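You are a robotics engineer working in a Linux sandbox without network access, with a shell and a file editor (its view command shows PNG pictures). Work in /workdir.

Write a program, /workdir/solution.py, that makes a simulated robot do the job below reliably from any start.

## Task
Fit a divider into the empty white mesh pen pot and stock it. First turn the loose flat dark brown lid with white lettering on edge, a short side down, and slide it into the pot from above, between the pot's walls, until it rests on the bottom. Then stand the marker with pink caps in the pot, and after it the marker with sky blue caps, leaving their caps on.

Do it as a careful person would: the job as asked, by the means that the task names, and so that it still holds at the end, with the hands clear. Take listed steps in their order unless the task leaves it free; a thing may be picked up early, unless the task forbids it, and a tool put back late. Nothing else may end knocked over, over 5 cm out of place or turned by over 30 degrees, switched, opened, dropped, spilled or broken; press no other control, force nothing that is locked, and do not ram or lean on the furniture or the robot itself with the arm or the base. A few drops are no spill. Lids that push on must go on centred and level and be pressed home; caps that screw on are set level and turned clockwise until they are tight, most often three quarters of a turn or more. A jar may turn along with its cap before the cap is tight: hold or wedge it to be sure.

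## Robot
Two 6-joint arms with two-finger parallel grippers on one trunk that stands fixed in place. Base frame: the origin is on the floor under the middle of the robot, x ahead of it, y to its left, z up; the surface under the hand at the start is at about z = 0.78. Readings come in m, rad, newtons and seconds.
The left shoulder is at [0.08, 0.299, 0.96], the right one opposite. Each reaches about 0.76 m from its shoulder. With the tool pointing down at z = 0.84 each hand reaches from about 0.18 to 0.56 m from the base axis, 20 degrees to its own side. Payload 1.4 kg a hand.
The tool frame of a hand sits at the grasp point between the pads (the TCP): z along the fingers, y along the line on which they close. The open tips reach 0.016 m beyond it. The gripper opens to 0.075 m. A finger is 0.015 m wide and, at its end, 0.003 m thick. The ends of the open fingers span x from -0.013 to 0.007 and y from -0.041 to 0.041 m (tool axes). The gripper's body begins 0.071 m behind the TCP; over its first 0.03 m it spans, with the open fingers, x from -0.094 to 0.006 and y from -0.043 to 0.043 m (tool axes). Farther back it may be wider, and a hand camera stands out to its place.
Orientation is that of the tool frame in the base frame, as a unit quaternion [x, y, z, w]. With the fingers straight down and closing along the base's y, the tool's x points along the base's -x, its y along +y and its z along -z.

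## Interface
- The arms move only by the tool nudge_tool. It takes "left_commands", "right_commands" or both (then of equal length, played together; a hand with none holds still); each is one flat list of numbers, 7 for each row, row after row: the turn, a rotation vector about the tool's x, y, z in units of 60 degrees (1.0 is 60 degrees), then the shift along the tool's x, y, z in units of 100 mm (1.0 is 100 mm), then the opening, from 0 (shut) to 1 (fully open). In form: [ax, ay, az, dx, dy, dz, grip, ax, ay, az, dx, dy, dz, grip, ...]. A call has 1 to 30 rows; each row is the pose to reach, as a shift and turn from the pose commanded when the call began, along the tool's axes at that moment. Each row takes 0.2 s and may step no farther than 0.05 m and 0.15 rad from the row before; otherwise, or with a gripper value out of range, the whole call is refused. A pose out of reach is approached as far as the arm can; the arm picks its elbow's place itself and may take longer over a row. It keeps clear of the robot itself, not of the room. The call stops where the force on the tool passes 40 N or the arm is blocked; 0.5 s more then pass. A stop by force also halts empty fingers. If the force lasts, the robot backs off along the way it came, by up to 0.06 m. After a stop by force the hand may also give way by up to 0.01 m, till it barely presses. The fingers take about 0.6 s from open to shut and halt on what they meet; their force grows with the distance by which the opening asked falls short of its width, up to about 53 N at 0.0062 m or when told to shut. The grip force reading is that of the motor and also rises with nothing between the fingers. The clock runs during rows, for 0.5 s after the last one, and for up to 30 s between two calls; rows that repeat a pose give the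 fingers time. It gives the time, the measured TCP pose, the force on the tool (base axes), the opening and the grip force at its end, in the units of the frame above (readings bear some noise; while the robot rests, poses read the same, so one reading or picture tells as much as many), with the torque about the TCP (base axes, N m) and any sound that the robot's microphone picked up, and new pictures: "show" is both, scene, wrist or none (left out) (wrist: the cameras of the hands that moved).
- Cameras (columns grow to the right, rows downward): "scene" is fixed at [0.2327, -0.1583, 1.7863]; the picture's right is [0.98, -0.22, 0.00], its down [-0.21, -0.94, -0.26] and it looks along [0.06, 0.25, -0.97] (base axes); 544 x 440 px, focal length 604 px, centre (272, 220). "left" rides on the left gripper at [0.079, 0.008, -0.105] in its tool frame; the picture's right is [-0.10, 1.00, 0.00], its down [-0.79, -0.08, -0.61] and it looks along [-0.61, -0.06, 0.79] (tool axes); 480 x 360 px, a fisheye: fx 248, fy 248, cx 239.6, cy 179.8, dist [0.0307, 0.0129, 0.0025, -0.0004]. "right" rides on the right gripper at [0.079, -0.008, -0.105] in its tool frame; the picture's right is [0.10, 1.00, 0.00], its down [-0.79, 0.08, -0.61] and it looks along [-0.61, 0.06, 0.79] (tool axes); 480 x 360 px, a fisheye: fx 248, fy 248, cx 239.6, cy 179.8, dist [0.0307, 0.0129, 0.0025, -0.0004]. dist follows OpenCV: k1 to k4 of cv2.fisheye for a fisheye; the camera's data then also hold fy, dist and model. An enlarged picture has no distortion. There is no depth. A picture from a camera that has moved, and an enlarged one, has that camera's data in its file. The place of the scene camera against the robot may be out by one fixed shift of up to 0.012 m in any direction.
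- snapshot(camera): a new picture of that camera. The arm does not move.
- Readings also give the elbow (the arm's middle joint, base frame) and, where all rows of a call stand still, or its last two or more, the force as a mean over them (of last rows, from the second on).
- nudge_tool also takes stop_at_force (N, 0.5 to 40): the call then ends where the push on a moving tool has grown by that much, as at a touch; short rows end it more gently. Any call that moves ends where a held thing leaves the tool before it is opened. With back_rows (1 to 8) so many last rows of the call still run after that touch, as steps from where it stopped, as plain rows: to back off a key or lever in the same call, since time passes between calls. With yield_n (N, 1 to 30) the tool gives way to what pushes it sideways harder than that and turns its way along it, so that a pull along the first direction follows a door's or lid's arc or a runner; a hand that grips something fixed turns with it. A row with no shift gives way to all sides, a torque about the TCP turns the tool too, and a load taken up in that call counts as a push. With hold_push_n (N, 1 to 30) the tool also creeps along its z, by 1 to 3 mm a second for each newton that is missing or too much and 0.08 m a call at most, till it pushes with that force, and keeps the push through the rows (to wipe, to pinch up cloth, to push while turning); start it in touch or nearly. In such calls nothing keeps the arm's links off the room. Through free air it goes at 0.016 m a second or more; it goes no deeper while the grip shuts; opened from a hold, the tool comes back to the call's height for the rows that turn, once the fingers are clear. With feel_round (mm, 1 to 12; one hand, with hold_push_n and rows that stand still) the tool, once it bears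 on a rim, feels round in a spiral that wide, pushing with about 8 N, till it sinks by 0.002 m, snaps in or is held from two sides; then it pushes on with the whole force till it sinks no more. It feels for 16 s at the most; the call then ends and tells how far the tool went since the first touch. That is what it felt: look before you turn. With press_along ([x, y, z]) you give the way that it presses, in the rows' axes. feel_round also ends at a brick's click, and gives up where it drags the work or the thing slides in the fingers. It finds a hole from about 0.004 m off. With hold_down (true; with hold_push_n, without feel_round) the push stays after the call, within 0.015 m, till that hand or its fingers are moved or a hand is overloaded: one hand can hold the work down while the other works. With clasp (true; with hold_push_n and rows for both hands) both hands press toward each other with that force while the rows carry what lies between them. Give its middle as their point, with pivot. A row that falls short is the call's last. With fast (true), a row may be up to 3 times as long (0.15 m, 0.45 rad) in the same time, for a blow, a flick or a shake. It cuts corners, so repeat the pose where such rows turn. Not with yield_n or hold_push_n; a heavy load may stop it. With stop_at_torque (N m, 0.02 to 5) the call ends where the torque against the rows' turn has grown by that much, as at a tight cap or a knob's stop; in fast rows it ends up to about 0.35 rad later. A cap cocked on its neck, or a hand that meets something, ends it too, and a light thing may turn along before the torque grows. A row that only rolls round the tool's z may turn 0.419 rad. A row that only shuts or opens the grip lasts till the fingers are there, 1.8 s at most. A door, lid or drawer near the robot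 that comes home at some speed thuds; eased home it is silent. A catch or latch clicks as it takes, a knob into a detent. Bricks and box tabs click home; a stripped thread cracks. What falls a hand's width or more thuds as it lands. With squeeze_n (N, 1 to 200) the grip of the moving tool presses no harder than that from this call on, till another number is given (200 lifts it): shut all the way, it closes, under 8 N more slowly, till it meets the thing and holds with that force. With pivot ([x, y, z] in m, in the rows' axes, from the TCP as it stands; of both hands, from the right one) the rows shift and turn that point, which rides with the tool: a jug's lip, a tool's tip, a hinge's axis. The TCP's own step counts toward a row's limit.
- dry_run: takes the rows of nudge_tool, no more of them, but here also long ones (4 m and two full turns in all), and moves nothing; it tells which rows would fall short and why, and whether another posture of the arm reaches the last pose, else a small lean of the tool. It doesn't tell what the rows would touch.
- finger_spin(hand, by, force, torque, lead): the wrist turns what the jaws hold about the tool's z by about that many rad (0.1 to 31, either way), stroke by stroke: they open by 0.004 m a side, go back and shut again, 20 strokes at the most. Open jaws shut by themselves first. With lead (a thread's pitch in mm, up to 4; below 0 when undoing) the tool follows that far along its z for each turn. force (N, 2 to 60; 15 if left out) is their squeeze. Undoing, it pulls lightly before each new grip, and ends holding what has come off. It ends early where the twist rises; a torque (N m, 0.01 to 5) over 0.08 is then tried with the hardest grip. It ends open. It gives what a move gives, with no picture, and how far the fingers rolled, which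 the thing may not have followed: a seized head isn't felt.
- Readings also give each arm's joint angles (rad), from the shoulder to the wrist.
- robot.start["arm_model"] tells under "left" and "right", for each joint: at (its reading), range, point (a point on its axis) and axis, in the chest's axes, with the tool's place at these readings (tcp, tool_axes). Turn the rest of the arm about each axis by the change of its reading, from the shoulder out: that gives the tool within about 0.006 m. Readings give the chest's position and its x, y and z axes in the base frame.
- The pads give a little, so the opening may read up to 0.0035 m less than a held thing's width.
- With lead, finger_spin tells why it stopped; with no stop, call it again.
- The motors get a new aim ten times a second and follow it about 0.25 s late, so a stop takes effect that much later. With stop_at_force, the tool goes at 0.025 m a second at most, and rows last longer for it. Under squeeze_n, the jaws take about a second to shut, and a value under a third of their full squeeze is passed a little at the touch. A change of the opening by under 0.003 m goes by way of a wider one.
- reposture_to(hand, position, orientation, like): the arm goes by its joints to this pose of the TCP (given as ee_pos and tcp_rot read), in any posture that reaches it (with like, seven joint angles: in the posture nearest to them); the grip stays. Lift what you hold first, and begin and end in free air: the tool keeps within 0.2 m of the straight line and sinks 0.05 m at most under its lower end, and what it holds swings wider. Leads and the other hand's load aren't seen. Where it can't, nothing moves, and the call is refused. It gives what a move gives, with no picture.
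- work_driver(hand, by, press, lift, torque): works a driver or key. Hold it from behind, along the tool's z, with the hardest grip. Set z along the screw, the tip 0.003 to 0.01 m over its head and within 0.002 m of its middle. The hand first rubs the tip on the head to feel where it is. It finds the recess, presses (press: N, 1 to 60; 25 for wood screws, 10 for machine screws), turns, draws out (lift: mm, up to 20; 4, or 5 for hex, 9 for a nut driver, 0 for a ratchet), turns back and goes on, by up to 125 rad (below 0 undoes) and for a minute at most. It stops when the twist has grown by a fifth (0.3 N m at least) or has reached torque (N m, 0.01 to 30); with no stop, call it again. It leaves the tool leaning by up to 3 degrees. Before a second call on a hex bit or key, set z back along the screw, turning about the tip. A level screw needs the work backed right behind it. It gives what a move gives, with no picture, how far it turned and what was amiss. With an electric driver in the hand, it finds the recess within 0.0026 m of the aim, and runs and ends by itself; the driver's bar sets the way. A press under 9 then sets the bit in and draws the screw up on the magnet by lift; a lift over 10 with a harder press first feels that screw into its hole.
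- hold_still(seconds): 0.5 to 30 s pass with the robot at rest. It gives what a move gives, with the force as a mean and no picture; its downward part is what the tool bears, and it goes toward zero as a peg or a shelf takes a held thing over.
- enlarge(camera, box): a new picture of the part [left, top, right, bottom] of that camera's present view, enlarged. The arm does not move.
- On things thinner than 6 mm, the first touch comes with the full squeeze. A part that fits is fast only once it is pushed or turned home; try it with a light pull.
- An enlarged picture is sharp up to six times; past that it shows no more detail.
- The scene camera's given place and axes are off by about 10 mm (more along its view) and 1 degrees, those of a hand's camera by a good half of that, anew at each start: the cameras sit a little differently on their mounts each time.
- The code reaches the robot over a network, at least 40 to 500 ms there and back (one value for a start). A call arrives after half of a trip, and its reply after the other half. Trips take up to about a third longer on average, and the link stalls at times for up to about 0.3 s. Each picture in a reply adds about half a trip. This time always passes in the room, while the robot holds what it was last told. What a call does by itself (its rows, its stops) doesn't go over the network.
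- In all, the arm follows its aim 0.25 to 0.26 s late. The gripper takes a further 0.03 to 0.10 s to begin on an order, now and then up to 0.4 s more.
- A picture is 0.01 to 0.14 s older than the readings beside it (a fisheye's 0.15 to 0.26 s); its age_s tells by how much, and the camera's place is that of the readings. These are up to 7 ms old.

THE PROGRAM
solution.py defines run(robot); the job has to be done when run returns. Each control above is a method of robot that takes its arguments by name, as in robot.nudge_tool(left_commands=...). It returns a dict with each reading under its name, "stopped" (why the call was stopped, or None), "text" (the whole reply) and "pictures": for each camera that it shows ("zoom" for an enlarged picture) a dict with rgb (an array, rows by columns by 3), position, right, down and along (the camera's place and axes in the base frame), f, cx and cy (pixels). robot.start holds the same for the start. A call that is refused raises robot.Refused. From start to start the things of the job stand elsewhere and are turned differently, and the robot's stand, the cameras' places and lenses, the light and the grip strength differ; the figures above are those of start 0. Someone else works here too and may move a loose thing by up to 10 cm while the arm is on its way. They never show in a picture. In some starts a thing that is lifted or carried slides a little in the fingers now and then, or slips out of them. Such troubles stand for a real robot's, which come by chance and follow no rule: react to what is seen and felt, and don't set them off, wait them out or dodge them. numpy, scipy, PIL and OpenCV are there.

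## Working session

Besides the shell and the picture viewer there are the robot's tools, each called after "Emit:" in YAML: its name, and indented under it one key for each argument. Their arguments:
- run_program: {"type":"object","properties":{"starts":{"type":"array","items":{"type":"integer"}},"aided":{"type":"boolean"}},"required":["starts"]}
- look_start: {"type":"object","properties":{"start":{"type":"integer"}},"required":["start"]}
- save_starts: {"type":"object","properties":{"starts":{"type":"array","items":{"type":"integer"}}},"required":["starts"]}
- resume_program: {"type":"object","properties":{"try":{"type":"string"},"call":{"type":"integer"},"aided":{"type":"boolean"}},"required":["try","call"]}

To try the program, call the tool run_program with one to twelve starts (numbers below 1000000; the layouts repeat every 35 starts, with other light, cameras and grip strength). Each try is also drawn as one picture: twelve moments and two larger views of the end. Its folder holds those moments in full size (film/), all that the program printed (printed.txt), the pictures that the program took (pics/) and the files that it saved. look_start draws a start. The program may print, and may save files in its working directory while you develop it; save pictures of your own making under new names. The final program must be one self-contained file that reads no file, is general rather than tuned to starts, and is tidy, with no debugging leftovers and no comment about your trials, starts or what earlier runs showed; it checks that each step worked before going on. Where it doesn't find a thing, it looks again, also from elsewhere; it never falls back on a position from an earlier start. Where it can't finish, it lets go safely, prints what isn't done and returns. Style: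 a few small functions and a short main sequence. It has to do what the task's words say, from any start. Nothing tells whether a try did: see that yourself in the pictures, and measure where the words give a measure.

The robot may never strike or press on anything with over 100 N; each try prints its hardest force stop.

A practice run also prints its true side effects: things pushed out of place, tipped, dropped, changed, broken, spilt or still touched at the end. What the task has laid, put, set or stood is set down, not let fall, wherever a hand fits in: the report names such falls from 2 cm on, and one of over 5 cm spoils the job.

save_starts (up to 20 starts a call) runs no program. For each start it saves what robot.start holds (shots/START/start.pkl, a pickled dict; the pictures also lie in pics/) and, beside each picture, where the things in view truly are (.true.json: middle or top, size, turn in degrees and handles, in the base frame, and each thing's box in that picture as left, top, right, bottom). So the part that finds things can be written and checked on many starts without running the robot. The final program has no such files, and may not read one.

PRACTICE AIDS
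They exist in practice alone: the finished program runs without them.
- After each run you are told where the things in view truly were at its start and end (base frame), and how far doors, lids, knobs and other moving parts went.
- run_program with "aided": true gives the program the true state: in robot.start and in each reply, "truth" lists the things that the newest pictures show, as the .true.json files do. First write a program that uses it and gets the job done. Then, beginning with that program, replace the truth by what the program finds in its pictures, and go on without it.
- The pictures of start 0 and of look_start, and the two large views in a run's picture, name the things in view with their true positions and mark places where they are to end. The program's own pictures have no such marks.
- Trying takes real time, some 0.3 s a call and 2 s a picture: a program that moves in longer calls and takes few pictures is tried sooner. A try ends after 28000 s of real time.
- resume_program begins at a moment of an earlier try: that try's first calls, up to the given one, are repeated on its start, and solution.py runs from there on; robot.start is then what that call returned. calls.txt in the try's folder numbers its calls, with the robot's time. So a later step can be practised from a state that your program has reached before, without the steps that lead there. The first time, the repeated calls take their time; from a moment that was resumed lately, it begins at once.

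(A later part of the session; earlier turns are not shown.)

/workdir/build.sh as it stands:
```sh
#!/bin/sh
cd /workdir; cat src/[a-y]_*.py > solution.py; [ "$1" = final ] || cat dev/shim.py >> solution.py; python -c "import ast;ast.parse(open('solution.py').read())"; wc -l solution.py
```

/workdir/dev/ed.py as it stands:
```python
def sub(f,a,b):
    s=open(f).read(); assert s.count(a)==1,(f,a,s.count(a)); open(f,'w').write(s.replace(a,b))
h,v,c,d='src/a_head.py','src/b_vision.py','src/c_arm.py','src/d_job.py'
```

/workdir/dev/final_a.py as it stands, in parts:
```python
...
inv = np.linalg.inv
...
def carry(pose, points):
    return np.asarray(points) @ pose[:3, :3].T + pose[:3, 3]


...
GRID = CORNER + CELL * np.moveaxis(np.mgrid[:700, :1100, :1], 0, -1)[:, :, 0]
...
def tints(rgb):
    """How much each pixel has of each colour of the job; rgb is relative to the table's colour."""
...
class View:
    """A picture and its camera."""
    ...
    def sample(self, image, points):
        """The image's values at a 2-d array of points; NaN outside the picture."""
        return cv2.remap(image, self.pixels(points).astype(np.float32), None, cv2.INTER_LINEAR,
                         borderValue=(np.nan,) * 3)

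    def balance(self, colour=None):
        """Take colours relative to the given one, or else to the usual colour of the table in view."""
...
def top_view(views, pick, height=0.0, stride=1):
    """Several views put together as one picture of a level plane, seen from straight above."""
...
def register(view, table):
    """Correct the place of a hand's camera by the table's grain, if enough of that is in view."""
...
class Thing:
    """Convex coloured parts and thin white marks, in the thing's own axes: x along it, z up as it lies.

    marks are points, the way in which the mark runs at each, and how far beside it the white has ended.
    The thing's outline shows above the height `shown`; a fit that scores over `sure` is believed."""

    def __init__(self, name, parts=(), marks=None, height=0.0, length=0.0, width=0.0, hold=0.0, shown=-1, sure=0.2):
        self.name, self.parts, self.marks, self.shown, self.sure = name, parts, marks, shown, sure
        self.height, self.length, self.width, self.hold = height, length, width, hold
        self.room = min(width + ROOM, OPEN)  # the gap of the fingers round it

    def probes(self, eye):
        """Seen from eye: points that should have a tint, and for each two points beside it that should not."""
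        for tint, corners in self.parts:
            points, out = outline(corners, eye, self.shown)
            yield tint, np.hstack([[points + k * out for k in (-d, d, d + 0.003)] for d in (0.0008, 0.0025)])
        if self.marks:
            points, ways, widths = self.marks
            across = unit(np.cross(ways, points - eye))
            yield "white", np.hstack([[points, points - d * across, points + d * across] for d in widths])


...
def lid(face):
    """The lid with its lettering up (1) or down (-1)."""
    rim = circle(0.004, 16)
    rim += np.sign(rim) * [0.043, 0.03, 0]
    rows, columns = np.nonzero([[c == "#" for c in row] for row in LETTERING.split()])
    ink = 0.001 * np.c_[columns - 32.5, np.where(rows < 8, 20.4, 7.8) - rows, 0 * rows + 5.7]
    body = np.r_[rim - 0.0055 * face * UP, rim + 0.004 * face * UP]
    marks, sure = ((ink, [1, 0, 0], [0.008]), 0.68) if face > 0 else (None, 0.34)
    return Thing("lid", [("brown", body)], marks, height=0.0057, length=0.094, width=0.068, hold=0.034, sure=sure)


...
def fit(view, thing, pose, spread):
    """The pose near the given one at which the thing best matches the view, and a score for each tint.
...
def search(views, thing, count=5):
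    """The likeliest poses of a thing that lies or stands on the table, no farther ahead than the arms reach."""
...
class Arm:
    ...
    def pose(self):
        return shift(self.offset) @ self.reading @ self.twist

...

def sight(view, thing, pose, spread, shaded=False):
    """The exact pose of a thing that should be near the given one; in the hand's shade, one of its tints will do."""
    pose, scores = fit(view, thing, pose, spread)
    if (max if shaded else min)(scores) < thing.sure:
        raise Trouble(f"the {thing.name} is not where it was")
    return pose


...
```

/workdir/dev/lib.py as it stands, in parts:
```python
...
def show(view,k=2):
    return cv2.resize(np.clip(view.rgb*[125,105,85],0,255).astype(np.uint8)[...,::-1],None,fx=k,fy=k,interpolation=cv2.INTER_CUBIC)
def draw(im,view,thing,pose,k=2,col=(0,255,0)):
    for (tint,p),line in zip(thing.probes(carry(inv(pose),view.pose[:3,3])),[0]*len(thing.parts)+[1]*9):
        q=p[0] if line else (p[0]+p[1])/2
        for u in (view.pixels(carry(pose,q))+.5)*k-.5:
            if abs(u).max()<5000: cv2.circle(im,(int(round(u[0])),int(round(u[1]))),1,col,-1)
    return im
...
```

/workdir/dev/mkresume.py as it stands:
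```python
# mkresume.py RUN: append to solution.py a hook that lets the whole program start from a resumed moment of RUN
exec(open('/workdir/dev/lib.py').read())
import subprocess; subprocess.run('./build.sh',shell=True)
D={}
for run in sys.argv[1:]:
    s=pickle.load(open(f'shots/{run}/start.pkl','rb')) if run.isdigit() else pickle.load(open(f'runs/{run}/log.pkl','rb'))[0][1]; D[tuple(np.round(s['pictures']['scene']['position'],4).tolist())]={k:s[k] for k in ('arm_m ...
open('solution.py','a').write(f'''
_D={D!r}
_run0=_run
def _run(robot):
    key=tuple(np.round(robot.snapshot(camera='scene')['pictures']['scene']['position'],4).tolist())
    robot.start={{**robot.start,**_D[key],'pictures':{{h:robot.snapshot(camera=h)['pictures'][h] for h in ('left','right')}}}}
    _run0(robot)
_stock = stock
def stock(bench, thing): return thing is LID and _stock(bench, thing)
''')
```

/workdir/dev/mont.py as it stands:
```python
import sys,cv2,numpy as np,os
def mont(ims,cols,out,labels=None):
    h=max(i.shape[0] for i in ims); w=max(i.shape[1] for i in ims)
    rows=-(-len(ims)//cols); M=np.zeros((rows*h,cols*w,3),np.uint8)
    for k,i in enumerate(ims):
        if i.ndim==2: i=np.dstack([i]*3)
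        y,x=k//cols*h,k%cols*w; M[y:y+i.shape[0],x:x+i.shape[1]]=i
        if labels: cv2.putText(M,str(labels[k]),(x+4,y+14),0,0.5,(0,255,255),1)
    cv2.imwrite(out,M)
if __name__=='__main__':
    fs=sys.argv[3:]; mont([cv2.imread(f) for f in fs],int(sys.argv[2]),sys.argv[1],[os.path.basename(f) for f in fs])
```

```bash
cd /workdir; ls runs | tail -3; grep -E '^==|fit lid|TRUE brown' runs/041_start246801/dbg.txt | grep -v ' 0\.[012][0-9]/' | cut -c1-120 | head -40
```

```text
039_start859641
039_start990127
041_start246801
    fit lid #20 0.39/0.39 moved [-1.9  1.7  0.   0.   0.   0.9] at [640.5 213.5 785.7]
      TRUE brown ink pad lid [0.438, -0.202, 0.786] yaw 81.0 tilt 180 [0.78, 0.791]
    fit lid #29 0.31/0.31 moved [-2.8  2.7  0.   0.   0.   3.2] at [544.1  24.1 785.7]
    fit lid #33 0.39/0.39 moved [-3.6  1.7  0.   0.   0.   1. ] at [356.3  84.4 785.7]
    fit lid #35 0.36/0.36 moved [-4.4  2.1  0.   0.   0.   0.3] at [355.9 113.6 785.7]
    fit lid #72 0.39/0.39 moved [-1.9  1.7  0.   0.   0.   0.9] at [640.5 213.5 785.7]
    fit lid #83 0.39/0.39 moved [-3.3  2.1  0.   0.   0.   1. ] at [355.9  98.7 785.7]
    fit lid #105 0.36/0.36 moved [ 3.3 -0.1  0.   0.   0.   0.2] at [446.1 189.3 785.7]
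== fetch lid call 62
    fit lid #111 0.59/0.59 moved [-0.4 -0.9  0.   0.   0.  -2.7] at [ 428.8 -226.5  785.7]
== pick_up lid call 66
    fit lid #118 0.51/0.51 moved [-4.3 -0.1  0.   0.   0.  -0.4] at [ 428.3 -230.7  785.7]
    fit lid #123 0.54/0.54 moved [-0.  -0.1  0.   0.   0.   0.3] at [ 428.4 -230.8  785.7]
    fit lid #128 0.46/0.46 moved [2.6 0.  0.  0.  0.  0.3] at [ 428.8 -228.2  785.7]
    fit lid #135 0.59/0.59 moved [-3.2  0.   0.   0.   0.  -0.2] at [ 428.3 -231.3  785.7]
      TRUE brown ink pad lid [0.438, -0.202, 0.875] yaw 81.0 tilt 180 [0.869, 0.881]
    fit lid #142 0.67/0.67 moved [ 3.7 -0.6 -5.7  0.3 -0.7  0.4] at [ 428.7 -227.5  869.9]
== put_in call 80
      TRUE brown ink pad lid [0.413, -0.172, 0.961] yaw -144.0 tilt 122 [0.917, 1.006]
      TRUE brown ink pad lid [0.45, 0.01, 0.961] yaw -57.0 tilt 90 [0.913, 1.009]
    fit lid #158 0.80/0.80 moved [ 0.6 -0.8  2.5 -1.2  1.3 -0.4] at [441.2 -12.  959.9]
      TRUE brown ink pad lid [0.446, 0.014, 0.939] yaw 134.0 tilt 92 [0.885, 0.992]
    fit lid #167 0.82/0.82 moved [ 4.  -0.7  0.2  0.1 -2.6 -0.7] at [437.   -8.9 938.1]
      TRUE brown ink pad lid [0.446, 0.013, 0.938] yaw 134.0 tilt 92 [0.885, 0.992]
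      TRUE brown ink pad lid [0.45, 0.011, 0.939] yaw 123.0 tilt 89 [0.886, 0.992]
    fit lid #178 0.82/0.82 moved [ 0.1  0.  -0.3 -0.2 -0.2  0. ] at [441.1 -11.3 938.5]
      TRUE brown ink pad lid [0.449, 0.012, 0.904] yaw 19.0 tilt 88 [0.857, 0.951]
      TRUE brown ink pad lid [0.447, 0.014, 0.888] yaw 14.0 tilt 89 [0.841, 0.936]
      TRUE brown ink pad lid [0.446, 0.016, 0.874] yaw 29.0 tilt 88 [0.827, 0.922]
      TRUE brown ink pad lid [0.445, 0.016, 0.858] yaw 31.0 tilt 89 [0.811, 0.905]
== stands_in_pot lid call 116
      TRUE brown ink pad lid [0.449, 0.019, 0.831] yaw -134.0 tilt 90 [0.784, 0.878]
```

```bash
cd /workdir && ls runs/039_start246801/pics | grep png | head -14 | tr '\n' ' '; cat runs/039_start246801/pics/104_right.json | cut -c1-500; echo; ls runs/039_start246801/pics | grep right.png | tr '\n' ' '; echo; ls runs/039_start333334/pics | grep right.png | tr '\n' ' '; sed -n 4,15p dev/lib.py | cut -c1-180
```

```text
000_left.png 000_right.png 000_scene.png 006_scene.png 007_zoom.png 008_zoom.png 009_zoom.png 010_zoom.png 011_zoom.png 012_zoom.png 013_scene.png 014_zoom.png 015_scene.png 016_zoom.png {"position": [0.4463, -0.2778, 0.9314], "right": [0.9326, 0.3499, 0.088], "down": [0.3333, -0.929, 0.1608], "along": [0.138, -0.1207, -0.9831], "f": 248.0, "cx": 239.6, "cy": 179.8, "fy": 248.0, "dist": [0.0307, 0.0129, 0.0025, -0.0004], "model": "fisheye", "age_s": 0.158}

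000_right.png 027_right.png 030_right.png 032_right.png 036_right.png 040_right.png 053_right.png 070_right.png 099_right.png 101_right.png 104_right.png 113_right.png 129_right.png 154_right.png 157_right.png 159_right.png 168_right.png 183_right.png 208_right.png 210_right.png 212_right.png 221_right.png 235_right.png 260_right.png 262_right.png 266_right.png 275_right.png 289_right.png 313_right.png 315_right.png 317_right.png 320_right.png 324_right.png 328_right.png 335_right.png 340_right.png 345_right.png 352_right.png 354_right.png 356_right.png 359_right.png 374_right.png 408_right.png 414_right.png 419_right.png 445_right.png 478_right.png 484_right.png 511_right.png 
000_right.png 025_right.png 029_right.png 034_right.png 038_right.png 042_right.png 055_right.png 072_right.png 101_right.png 103_right.png 108_right.png 111_right.png 115_right.png 119_right.png 126_right.png 131_right.png 139_right.png 141_right.png 143_right.png 145_right.png 162_right.png 201_right.png 206_right.png 233_right.png 269_right.png 275_right.png 301_right.png for _f in sorted(glob.glob('/workdir/src/[a-y]_*.py')): exec(compile(open(_f).read(),_f,'exec'))
np.set_printoptions(precision=1,suppress=True,linewidth=200)
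def show(view,k=2):
    return cv2.resize(np.clip(view.rgb*[125,105,85],0,255).astype(np.uint8)[...,::-1],None,fx=k,fy=k,interpolation=cv2.INTER_CUBIC)
def draw(im,view,thing,pose,k=2,col=(0,255,0)):
    for (tint,p),line in zip(thing.probes(carry(inv(pose),view.pose[:3,3])),[0]*len(thing.parts)+[1]*9):
        q=p[0] if line else (p[0]+p[1])/2
        for u in (view.pixels(carry(pose,q))+.5)*k-.5:
            if abs(u).max()<5000: cv2.circle(im,(int(round(u[0])),int(round(u[1]))),1,col,-1)
    return im
def tpose(r,h): return frame(Rotation.from_quat(r[h+'_tcp_rot']).as_matrix(),r[h+'_ee_pos'])
def mmdeg(s): return np.r_[s[:3]*1000,np.degrees(s[3:])]
```

```bash
cd /workdir && cat > dev/upturned.py <<'E'
exec(open('/workdir/dev/lib.py').read())
def V(run,n):
    f=glob.glob(f'runs/{run}/pics/{n:03d}_*.png')[0]; p=json.load(open(f[:-3]+'json')); p['rgb']=cv2.imread(f)[...,::-1]; return View(p,'x')
def table_of(run):
    s=V(run,6).balance(); tiles=[s]
    for n in range(7,13):
        v=V(run,n); pts=GRID[::10,::10]
        tiles.append(v.balance(np.nanmedian(((v.sample(v.rgb,pts)+1)/(s.sample(s.rgb,pts)+0.01)).reshape(-1,3),axis=0)))
    return top_view(tiles,lambda v:v.rgb)
ims=[];lab=[]
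for run,seqs in (('039_start246801',[(99,101,104),(154,157,159),(208,210,212),(260,262,266),(313,315,317,320)]),('039_start333334',[(101,103,108,111)])):
    table=table_of(run); pose=None
    for seq in seqs:
        out=[]
        for k,n in enumerate(seq):
            v=V(run,n).balance(); register(v,table)
            if pose is None: pose=max((fit(v,UPTURNED,p,(3,3,0,0,0,3)) for p in search([v],UPTURNED)),key=lambda r:r[1][0])[0]
            q,s=fit(v,UPTURNED,pose,(3,3,0,0,0,2))
            (t,p),=UPTURNED.probes(carry(inv(q),v.pose[:3,3])); on,l,r=v.sample(v.tints[t],carry(q,p)); c=np.tanh(1.5*np.maximum(on-np.maximum(l,r),0)); P=p[0]
            sides=[P[:,0]>0.04,P[:,0]<-0.04,(P[:,1]>0.028)&(abs(P[:,0])<0.04),(P[:,1]<-0.028)&(abs(P[:,0])<0.04)]
            out.append(f'#{n} {s[0]:.2f} out {np.isnan(c).mean():.2f} in-view {np.nanmean(c):.2f} ['+' '.join(f'{np.nan_to_num(c[m]).mean():.2f}' for m in sides)+']')
            if k==2 and len(ims)<6 and n in(104,108):
                ims.append(draw(show(v,1),v,UPTURNED,q,1)); ims.append(cv2.cvtColor(np.uint8(v.tints['brown']*255),cv2.COLOR_GRAY2BGR)); lab+=[str(n),'brown']
        print(' | '.join(out),flush=True)
mont(ims,4,'/tmp/m.png',lab)
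E
python dev/upturned.py
```

```text
#99 0.42 out 0.00 in-view 0.42 [0.60 0.24 0.48 0.35] | #101 0.45 out 0.00 in-view 0.45 [0.72 0.21 0.22 0.65] | #104 0.32 out 0.19 in-view 0.40 [0.13 0.22 0.36 0.60]
#154 0.43 out 0.00 in-view 0.43 [0.60 0.29 0.28 0.56] | #157 0.44 out 0.00 in-view 0.44 [0.70 0.21 0.21 0.67] | #159 0.33 out 0.20 in-view 0.41 [0.10 0.26 0.37 0.61]
#208 0.40 out 0.00 in-view 0.40 [0.61 0.18 0.20 0.61] | #210 0.45 out 0.00 in-view 0.45 [0.66 0.23 0.26 0.68] | #212 0.32 out 0.20 in-view 0.39 [0.11 0.25 0.34 0.58]
#260 0.43 out 0.00 in-view 0.43 [0.61 0.27 0.31 0.55] | #262 0.47 out 0.00 in-view 0.47 [0.71 0.25 0.38 0.56] | #266 0.34 out 0.20 in-view 0.42 [0.10 0.25 0.40 0.61]
#313 0.40 out 0.00 in-view 0.40 [0.57 0.22 0.56 0.24] | #315 0.44 out 0.00 in-view 0.45 [0.70 0.20 0.36 0.54] | #317 0.36 out 0.19 in-view 0.44 [0.13 0.27 0.44 0.61] | #320 0.54 out 0.00 in-view 0.54 [0.74 0.37 0.40 0.66]
#101 0.40 out 0.00 in-view 0.40 [0.70 0.05 0.32 0.54] | #103 0.41 out 0.00 in-view 0.41 [0.70 0.05 0.51 0.45] | #108 0.36 out 0.21 in-view 0.45 [0.03 0.33 0.53 0.55] | #111 0.48 out 0.00 in-view 0.48 [0.76 0.20 0.36 0.61]
numpy/lib/_nanfunctions_impl.py:1216: RuntimeWarning: All-NaN slice encountered
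  return fnb._ureduce(a, func=_nanmedian, keepdims=keepdims,
```

View /tmp/m.png

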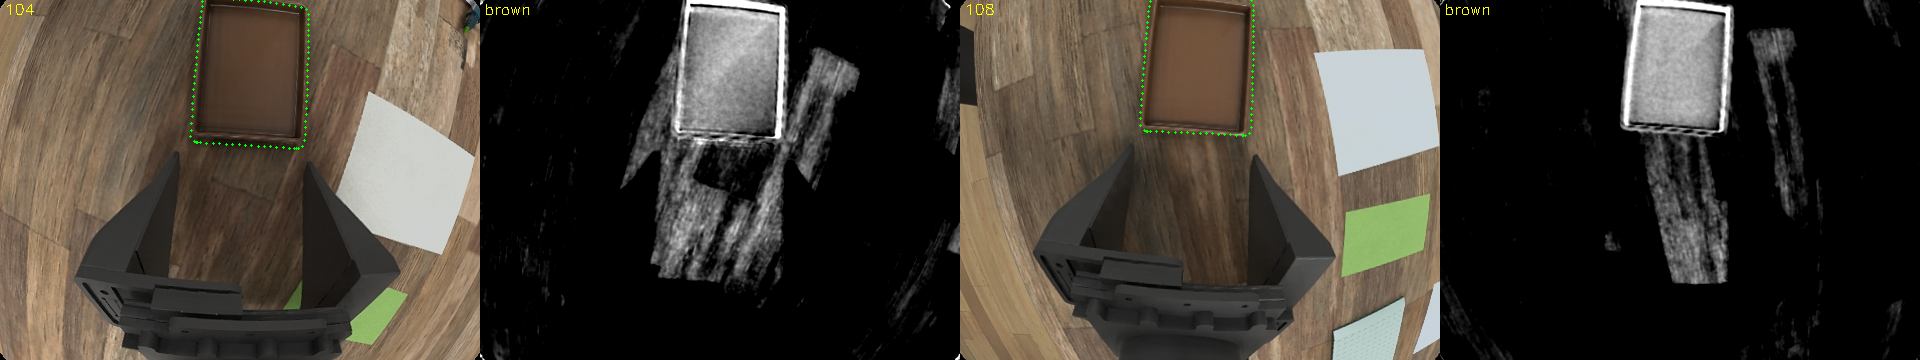

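```bash
cd /workdir && python - <<'E'
exec(open('dev/ed.py').read())
sub(v,'''    The thing's outline shows above the height `shown`; a fit that scores over `sure` is believed."""

    def __init__(self, name, parts=(), marks=None, height=0.0, length=0.0, width=0.0, hold=0.0, shown=-1, sure=0.2):
        self.name, self.parts, self.marks, self.shown, self.sure = name, parts, marks, shown, sure
''','''    The thing's outline shows above the height `shown`. A fit that scores over `sure` is believed anywhere,
    one over `likely` only where the thing is expected."""

    def __init__(self, name, parts=(), marks=None, height=0.0, length=0.0, width=0.0, hold=0.0, shown=-1,
                 sure=0.2, likely=None):
        self.name, self.parts, self.marks, self.shown = name, parts, marks, shown
        self.sure, self.likely = sure, likely or sure
''')
sub(v,'''    marks, sure = ((ink, [1, 0, 0], [0.008]), 0.68) if face > 0 else (None, 0.34)
    return Thing("lid", [("brown", body)], marks, height=0.0057, length=0.094, width=0.068, hold=0.034, sure=sure)
''','''    looks = dict(marks=(ink, [1, 0, 0], [0.008]), sure=0.68) if face > 0 else dict(sure=0.34, likely=0.25)
    return Thing("lid", [("brown", body)], height=0.0057, length=0.094, width=0.068, hold=0.034, **looks)
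''')
f=c if 'def sight' in open(c).read() else d
sub(f,"(max if shaded else min)(scores) < thing.sure","(max if shaded else min)(scores) < thing.likely")
E
./build.sh final && awk 'length>120{print "long: "FNR}' solution.py; diff dev/final_a.py solution.py; cp solution.py dev/final_b.py; python -c "import solution as s; print([(t.name,t.sure,t.likely) for t in (s.LID,s.UPTURNED,s.PINK,s.BLUE,s.POT)])"
```

```text
842 solution.py
202c202,203
<     The thing's outline shows above the height `shown`; a fit that scores over `sure` is believed."""
---
>     The thing's outline shows above the height `shown`. A fit that scores over `sure` is believed anywhere,
>     one over `likely` only where the thing is expected."""
204,205c205,208
<     def __init__(self, name, parts=(), marks=None, height=0.0, length=0.0, width=0.0, hold=0.0, shown=-1, sure=0.2):
<         self.name, self.parts, self.marks, self.shown, self.sure = name, parts, marks, shown, sure
---
>     def __init__(self, name, parts=(), marks=None, height=0.0, length=0.0, width=0.0, hold=0.0, shown=-1,
>                  sure=0.2, likely=None):
>         self.name, self.parts, self.marks, self.shown = name, parts, marks, shown
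>         self.sure, self.likely = sure, likely or sure
254,255c257,258
<     marks, sure = ((ink, [1, 0, 0], [0.008]), 0.68) if face > 0 else (None, 0.34)
<     return Thing("lid", [("brown", body)], marks, height=0.0057, length=0.094, width=0.068, hold=0.034, sure=sure)
---
>     looks = dict(marks=(ink, [1, 0, 0], [0.008]), sure=0.68) if face > 0 else dict(sure=0.34, likely=0.25)
>     return Thing("lid", [("brown", body)], height=0.0057, length=0.094, width=0.068, hold=0.034, **looks)
588c591
<     if (max if shaded else min)(scores) < thing.sure:
---
>     if (max if shaded else min)(scores) < thing.likely:
[('lid', 0.68, 0.68), ('lid', 0.34, 0.25), ('pink marker', 0.2, 0.2), ('blue marker', 0.2, 0.2), ('pot', 0.14, 0.14)]
```

Emit:
run_program:
  starts: [246801,333334]

```text
start 246801: the program ran to its end; ended at 555 s after 208 calls; force stops 0; side effects: none; picture: runs/042_start246801/film.png
truly, at the start (base frame, m): brown ink pad lid middle [0.4, -0.15, 0.786], turned -90.0 degrees; pen pot top [0.448, 0.018, 0.784], turned 127.0 degrees; pink marker middle [0.37, 0.165, 0.787], turned 0.0 degrees; sky blue marker middle [0.46, 0.185, 0.787], turned 0.0 degrees; pink brush tip cap middle [0.37, 0.212, 0.787], turned 0.0 degrees; pen pot middle [0.448, 0.018, 0.829], turned 127.0 degrees; sky blue brush tip cap middle [0.46, 0.232, 0.787], turned 0.0 degrees; pink fine tip cap middle [0.37, 0.088, 0.787], turned 180.0 degrees; sky blue fine tip cap middle [0.46, 0.108, 0.787], turned 180.0 degrees; white card panel middle [0.598, -0.245, 0.78]; dark green fine tip cap middle [0.609, 0.272, 0.787], turned 54.0 degrees; light green marker middle [0.626, -0.046, 0.79], turned 157.0 degrees; dark green marker middle [0.672,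 0.228, 0.787], turned -126.0 degrees; green card strip middle [0.59, -0.36, 0.78]; grid paper pad middle [0.646, 0.042, 0.782], turned -92.0 degrees; turtle card strip middle [0.642, 0.075, 0.784]
truly, at the end (base frame, m): brown ink pad lid middle [0.448, 0.017, 0.831], turned -145.0 degrees; pen pot top [0.45, 0.019, 0.784], turned 127.0 degrees; pink marker middle [0.472, 0.004, 0.872], turned -134.0 degrees; sky blue marker middle [0.448, -0.008, 0.875], turned -144.0 degrees; pencil middle [0.35, 0.65, 0.784], turned -90.0 degrees; pencil middle [0.4, 0.65, 0.784], turned -90.0 degrees; stamp scrubber middle [0.575, 0.49, 0.786], turned -88.0 degrees; green card strip middle [0.59, -0.36, 0.78]; dotted embossing plate middle [0.575, -0.525, 0.783], turned -88.0 degrees; sky blue brush tip cap middle [0.459, -0.02, 0.919], turned -144.0 degrees
truly, parts that move: spray button slides from 0 (shut) to 6 (open) mm: -0 at the start, -0 to -0 on the way, -0 at the end; square punch ram slides from 0 (shut) to 8 (open) mm: -0 at the start, -0 to -0 on the way, -0 at the end
done

start 333334: the program ran to its end; ended at 593 s after 209 calls; force stops 0; side effects: none; picture: runs/042_start333334/film.png
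truly, at the start (base frame, m): brown ink pad lid middle [0.45, -0.2, 0.786], turned -90.0 degrees; pen pot top [0.466, -0.065, 0.784], turned 17.0 degrees; pink marker middle [0.42, 0.115, 0.787], turned 0.0 degrees; sky blue marker middle [0.51, 0.135, 0.787], turned 0.0 degrees; pink brush tip cap middle [0.42, 0.162, 0.787], turned 0.0 degrees; pink fine tip cap middle [0.42, 0.038, 0.787], turned 180.0 degrees; sky blue brush tip cap middle [0.51, 0.182, 0.787], turned 0.0 degrees; sky blue fine tip cap middle [0.51, 0.058, 0.787], turned 180.0 degrees; pen pot middle [0.466, -0.065, 0.829], turned 17.0 degrees; dark green fine tip cap middle [0.659, 0.222, 0.787], turned 54.0 degrees; dotted embossing plate middle [0.625, -0.575, 0.783], turned -88.0 degrees; green card strip middle [0.64, -0.41, 0.78]
truly, at the end (base frame, m): brown ink pad lid middle [0.468, -0.069, 0.831], turned -151.0 degrees; pen pot top [0.468, -0.07, 0.784], turned 18.0 degrees; pink marker middle [0.49, -0.086, 0.874], turned -133.0 degrees; sky blue marker middle [0.464, -0.097, 0.875], turned -133.0 degrees; sky blue brush tip cap middle [0.474, -0.108, 0.92], turned -133.0 degrees; stamp scrubber middle [0.625, 0.44, 0.786], turned -88.0 degrees; pink brush tip cap middle [0.494, -0.105, 0.917], turned -133.0 degrees; green card strip middle [0.64, -0.41, 0.78]; dotted embossing plate middle [0.625, -0.575, 0.783], turned -88.0 degrees
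truly, parts that move: spray button slides from 0 (shut) to 6 (open) mm: -0 at the start, -0 to -0 on the way, -0 at the end; square punch ram slides from 0 (shut) to 8 (open) mm: -0 at the start, -0 to -0 on the way, -0 at the end; square punch lever turns from 0 (shut) to 20 (open) degrees: -0 at the start, -0 to -0 on the way, -0 at the end
done
```

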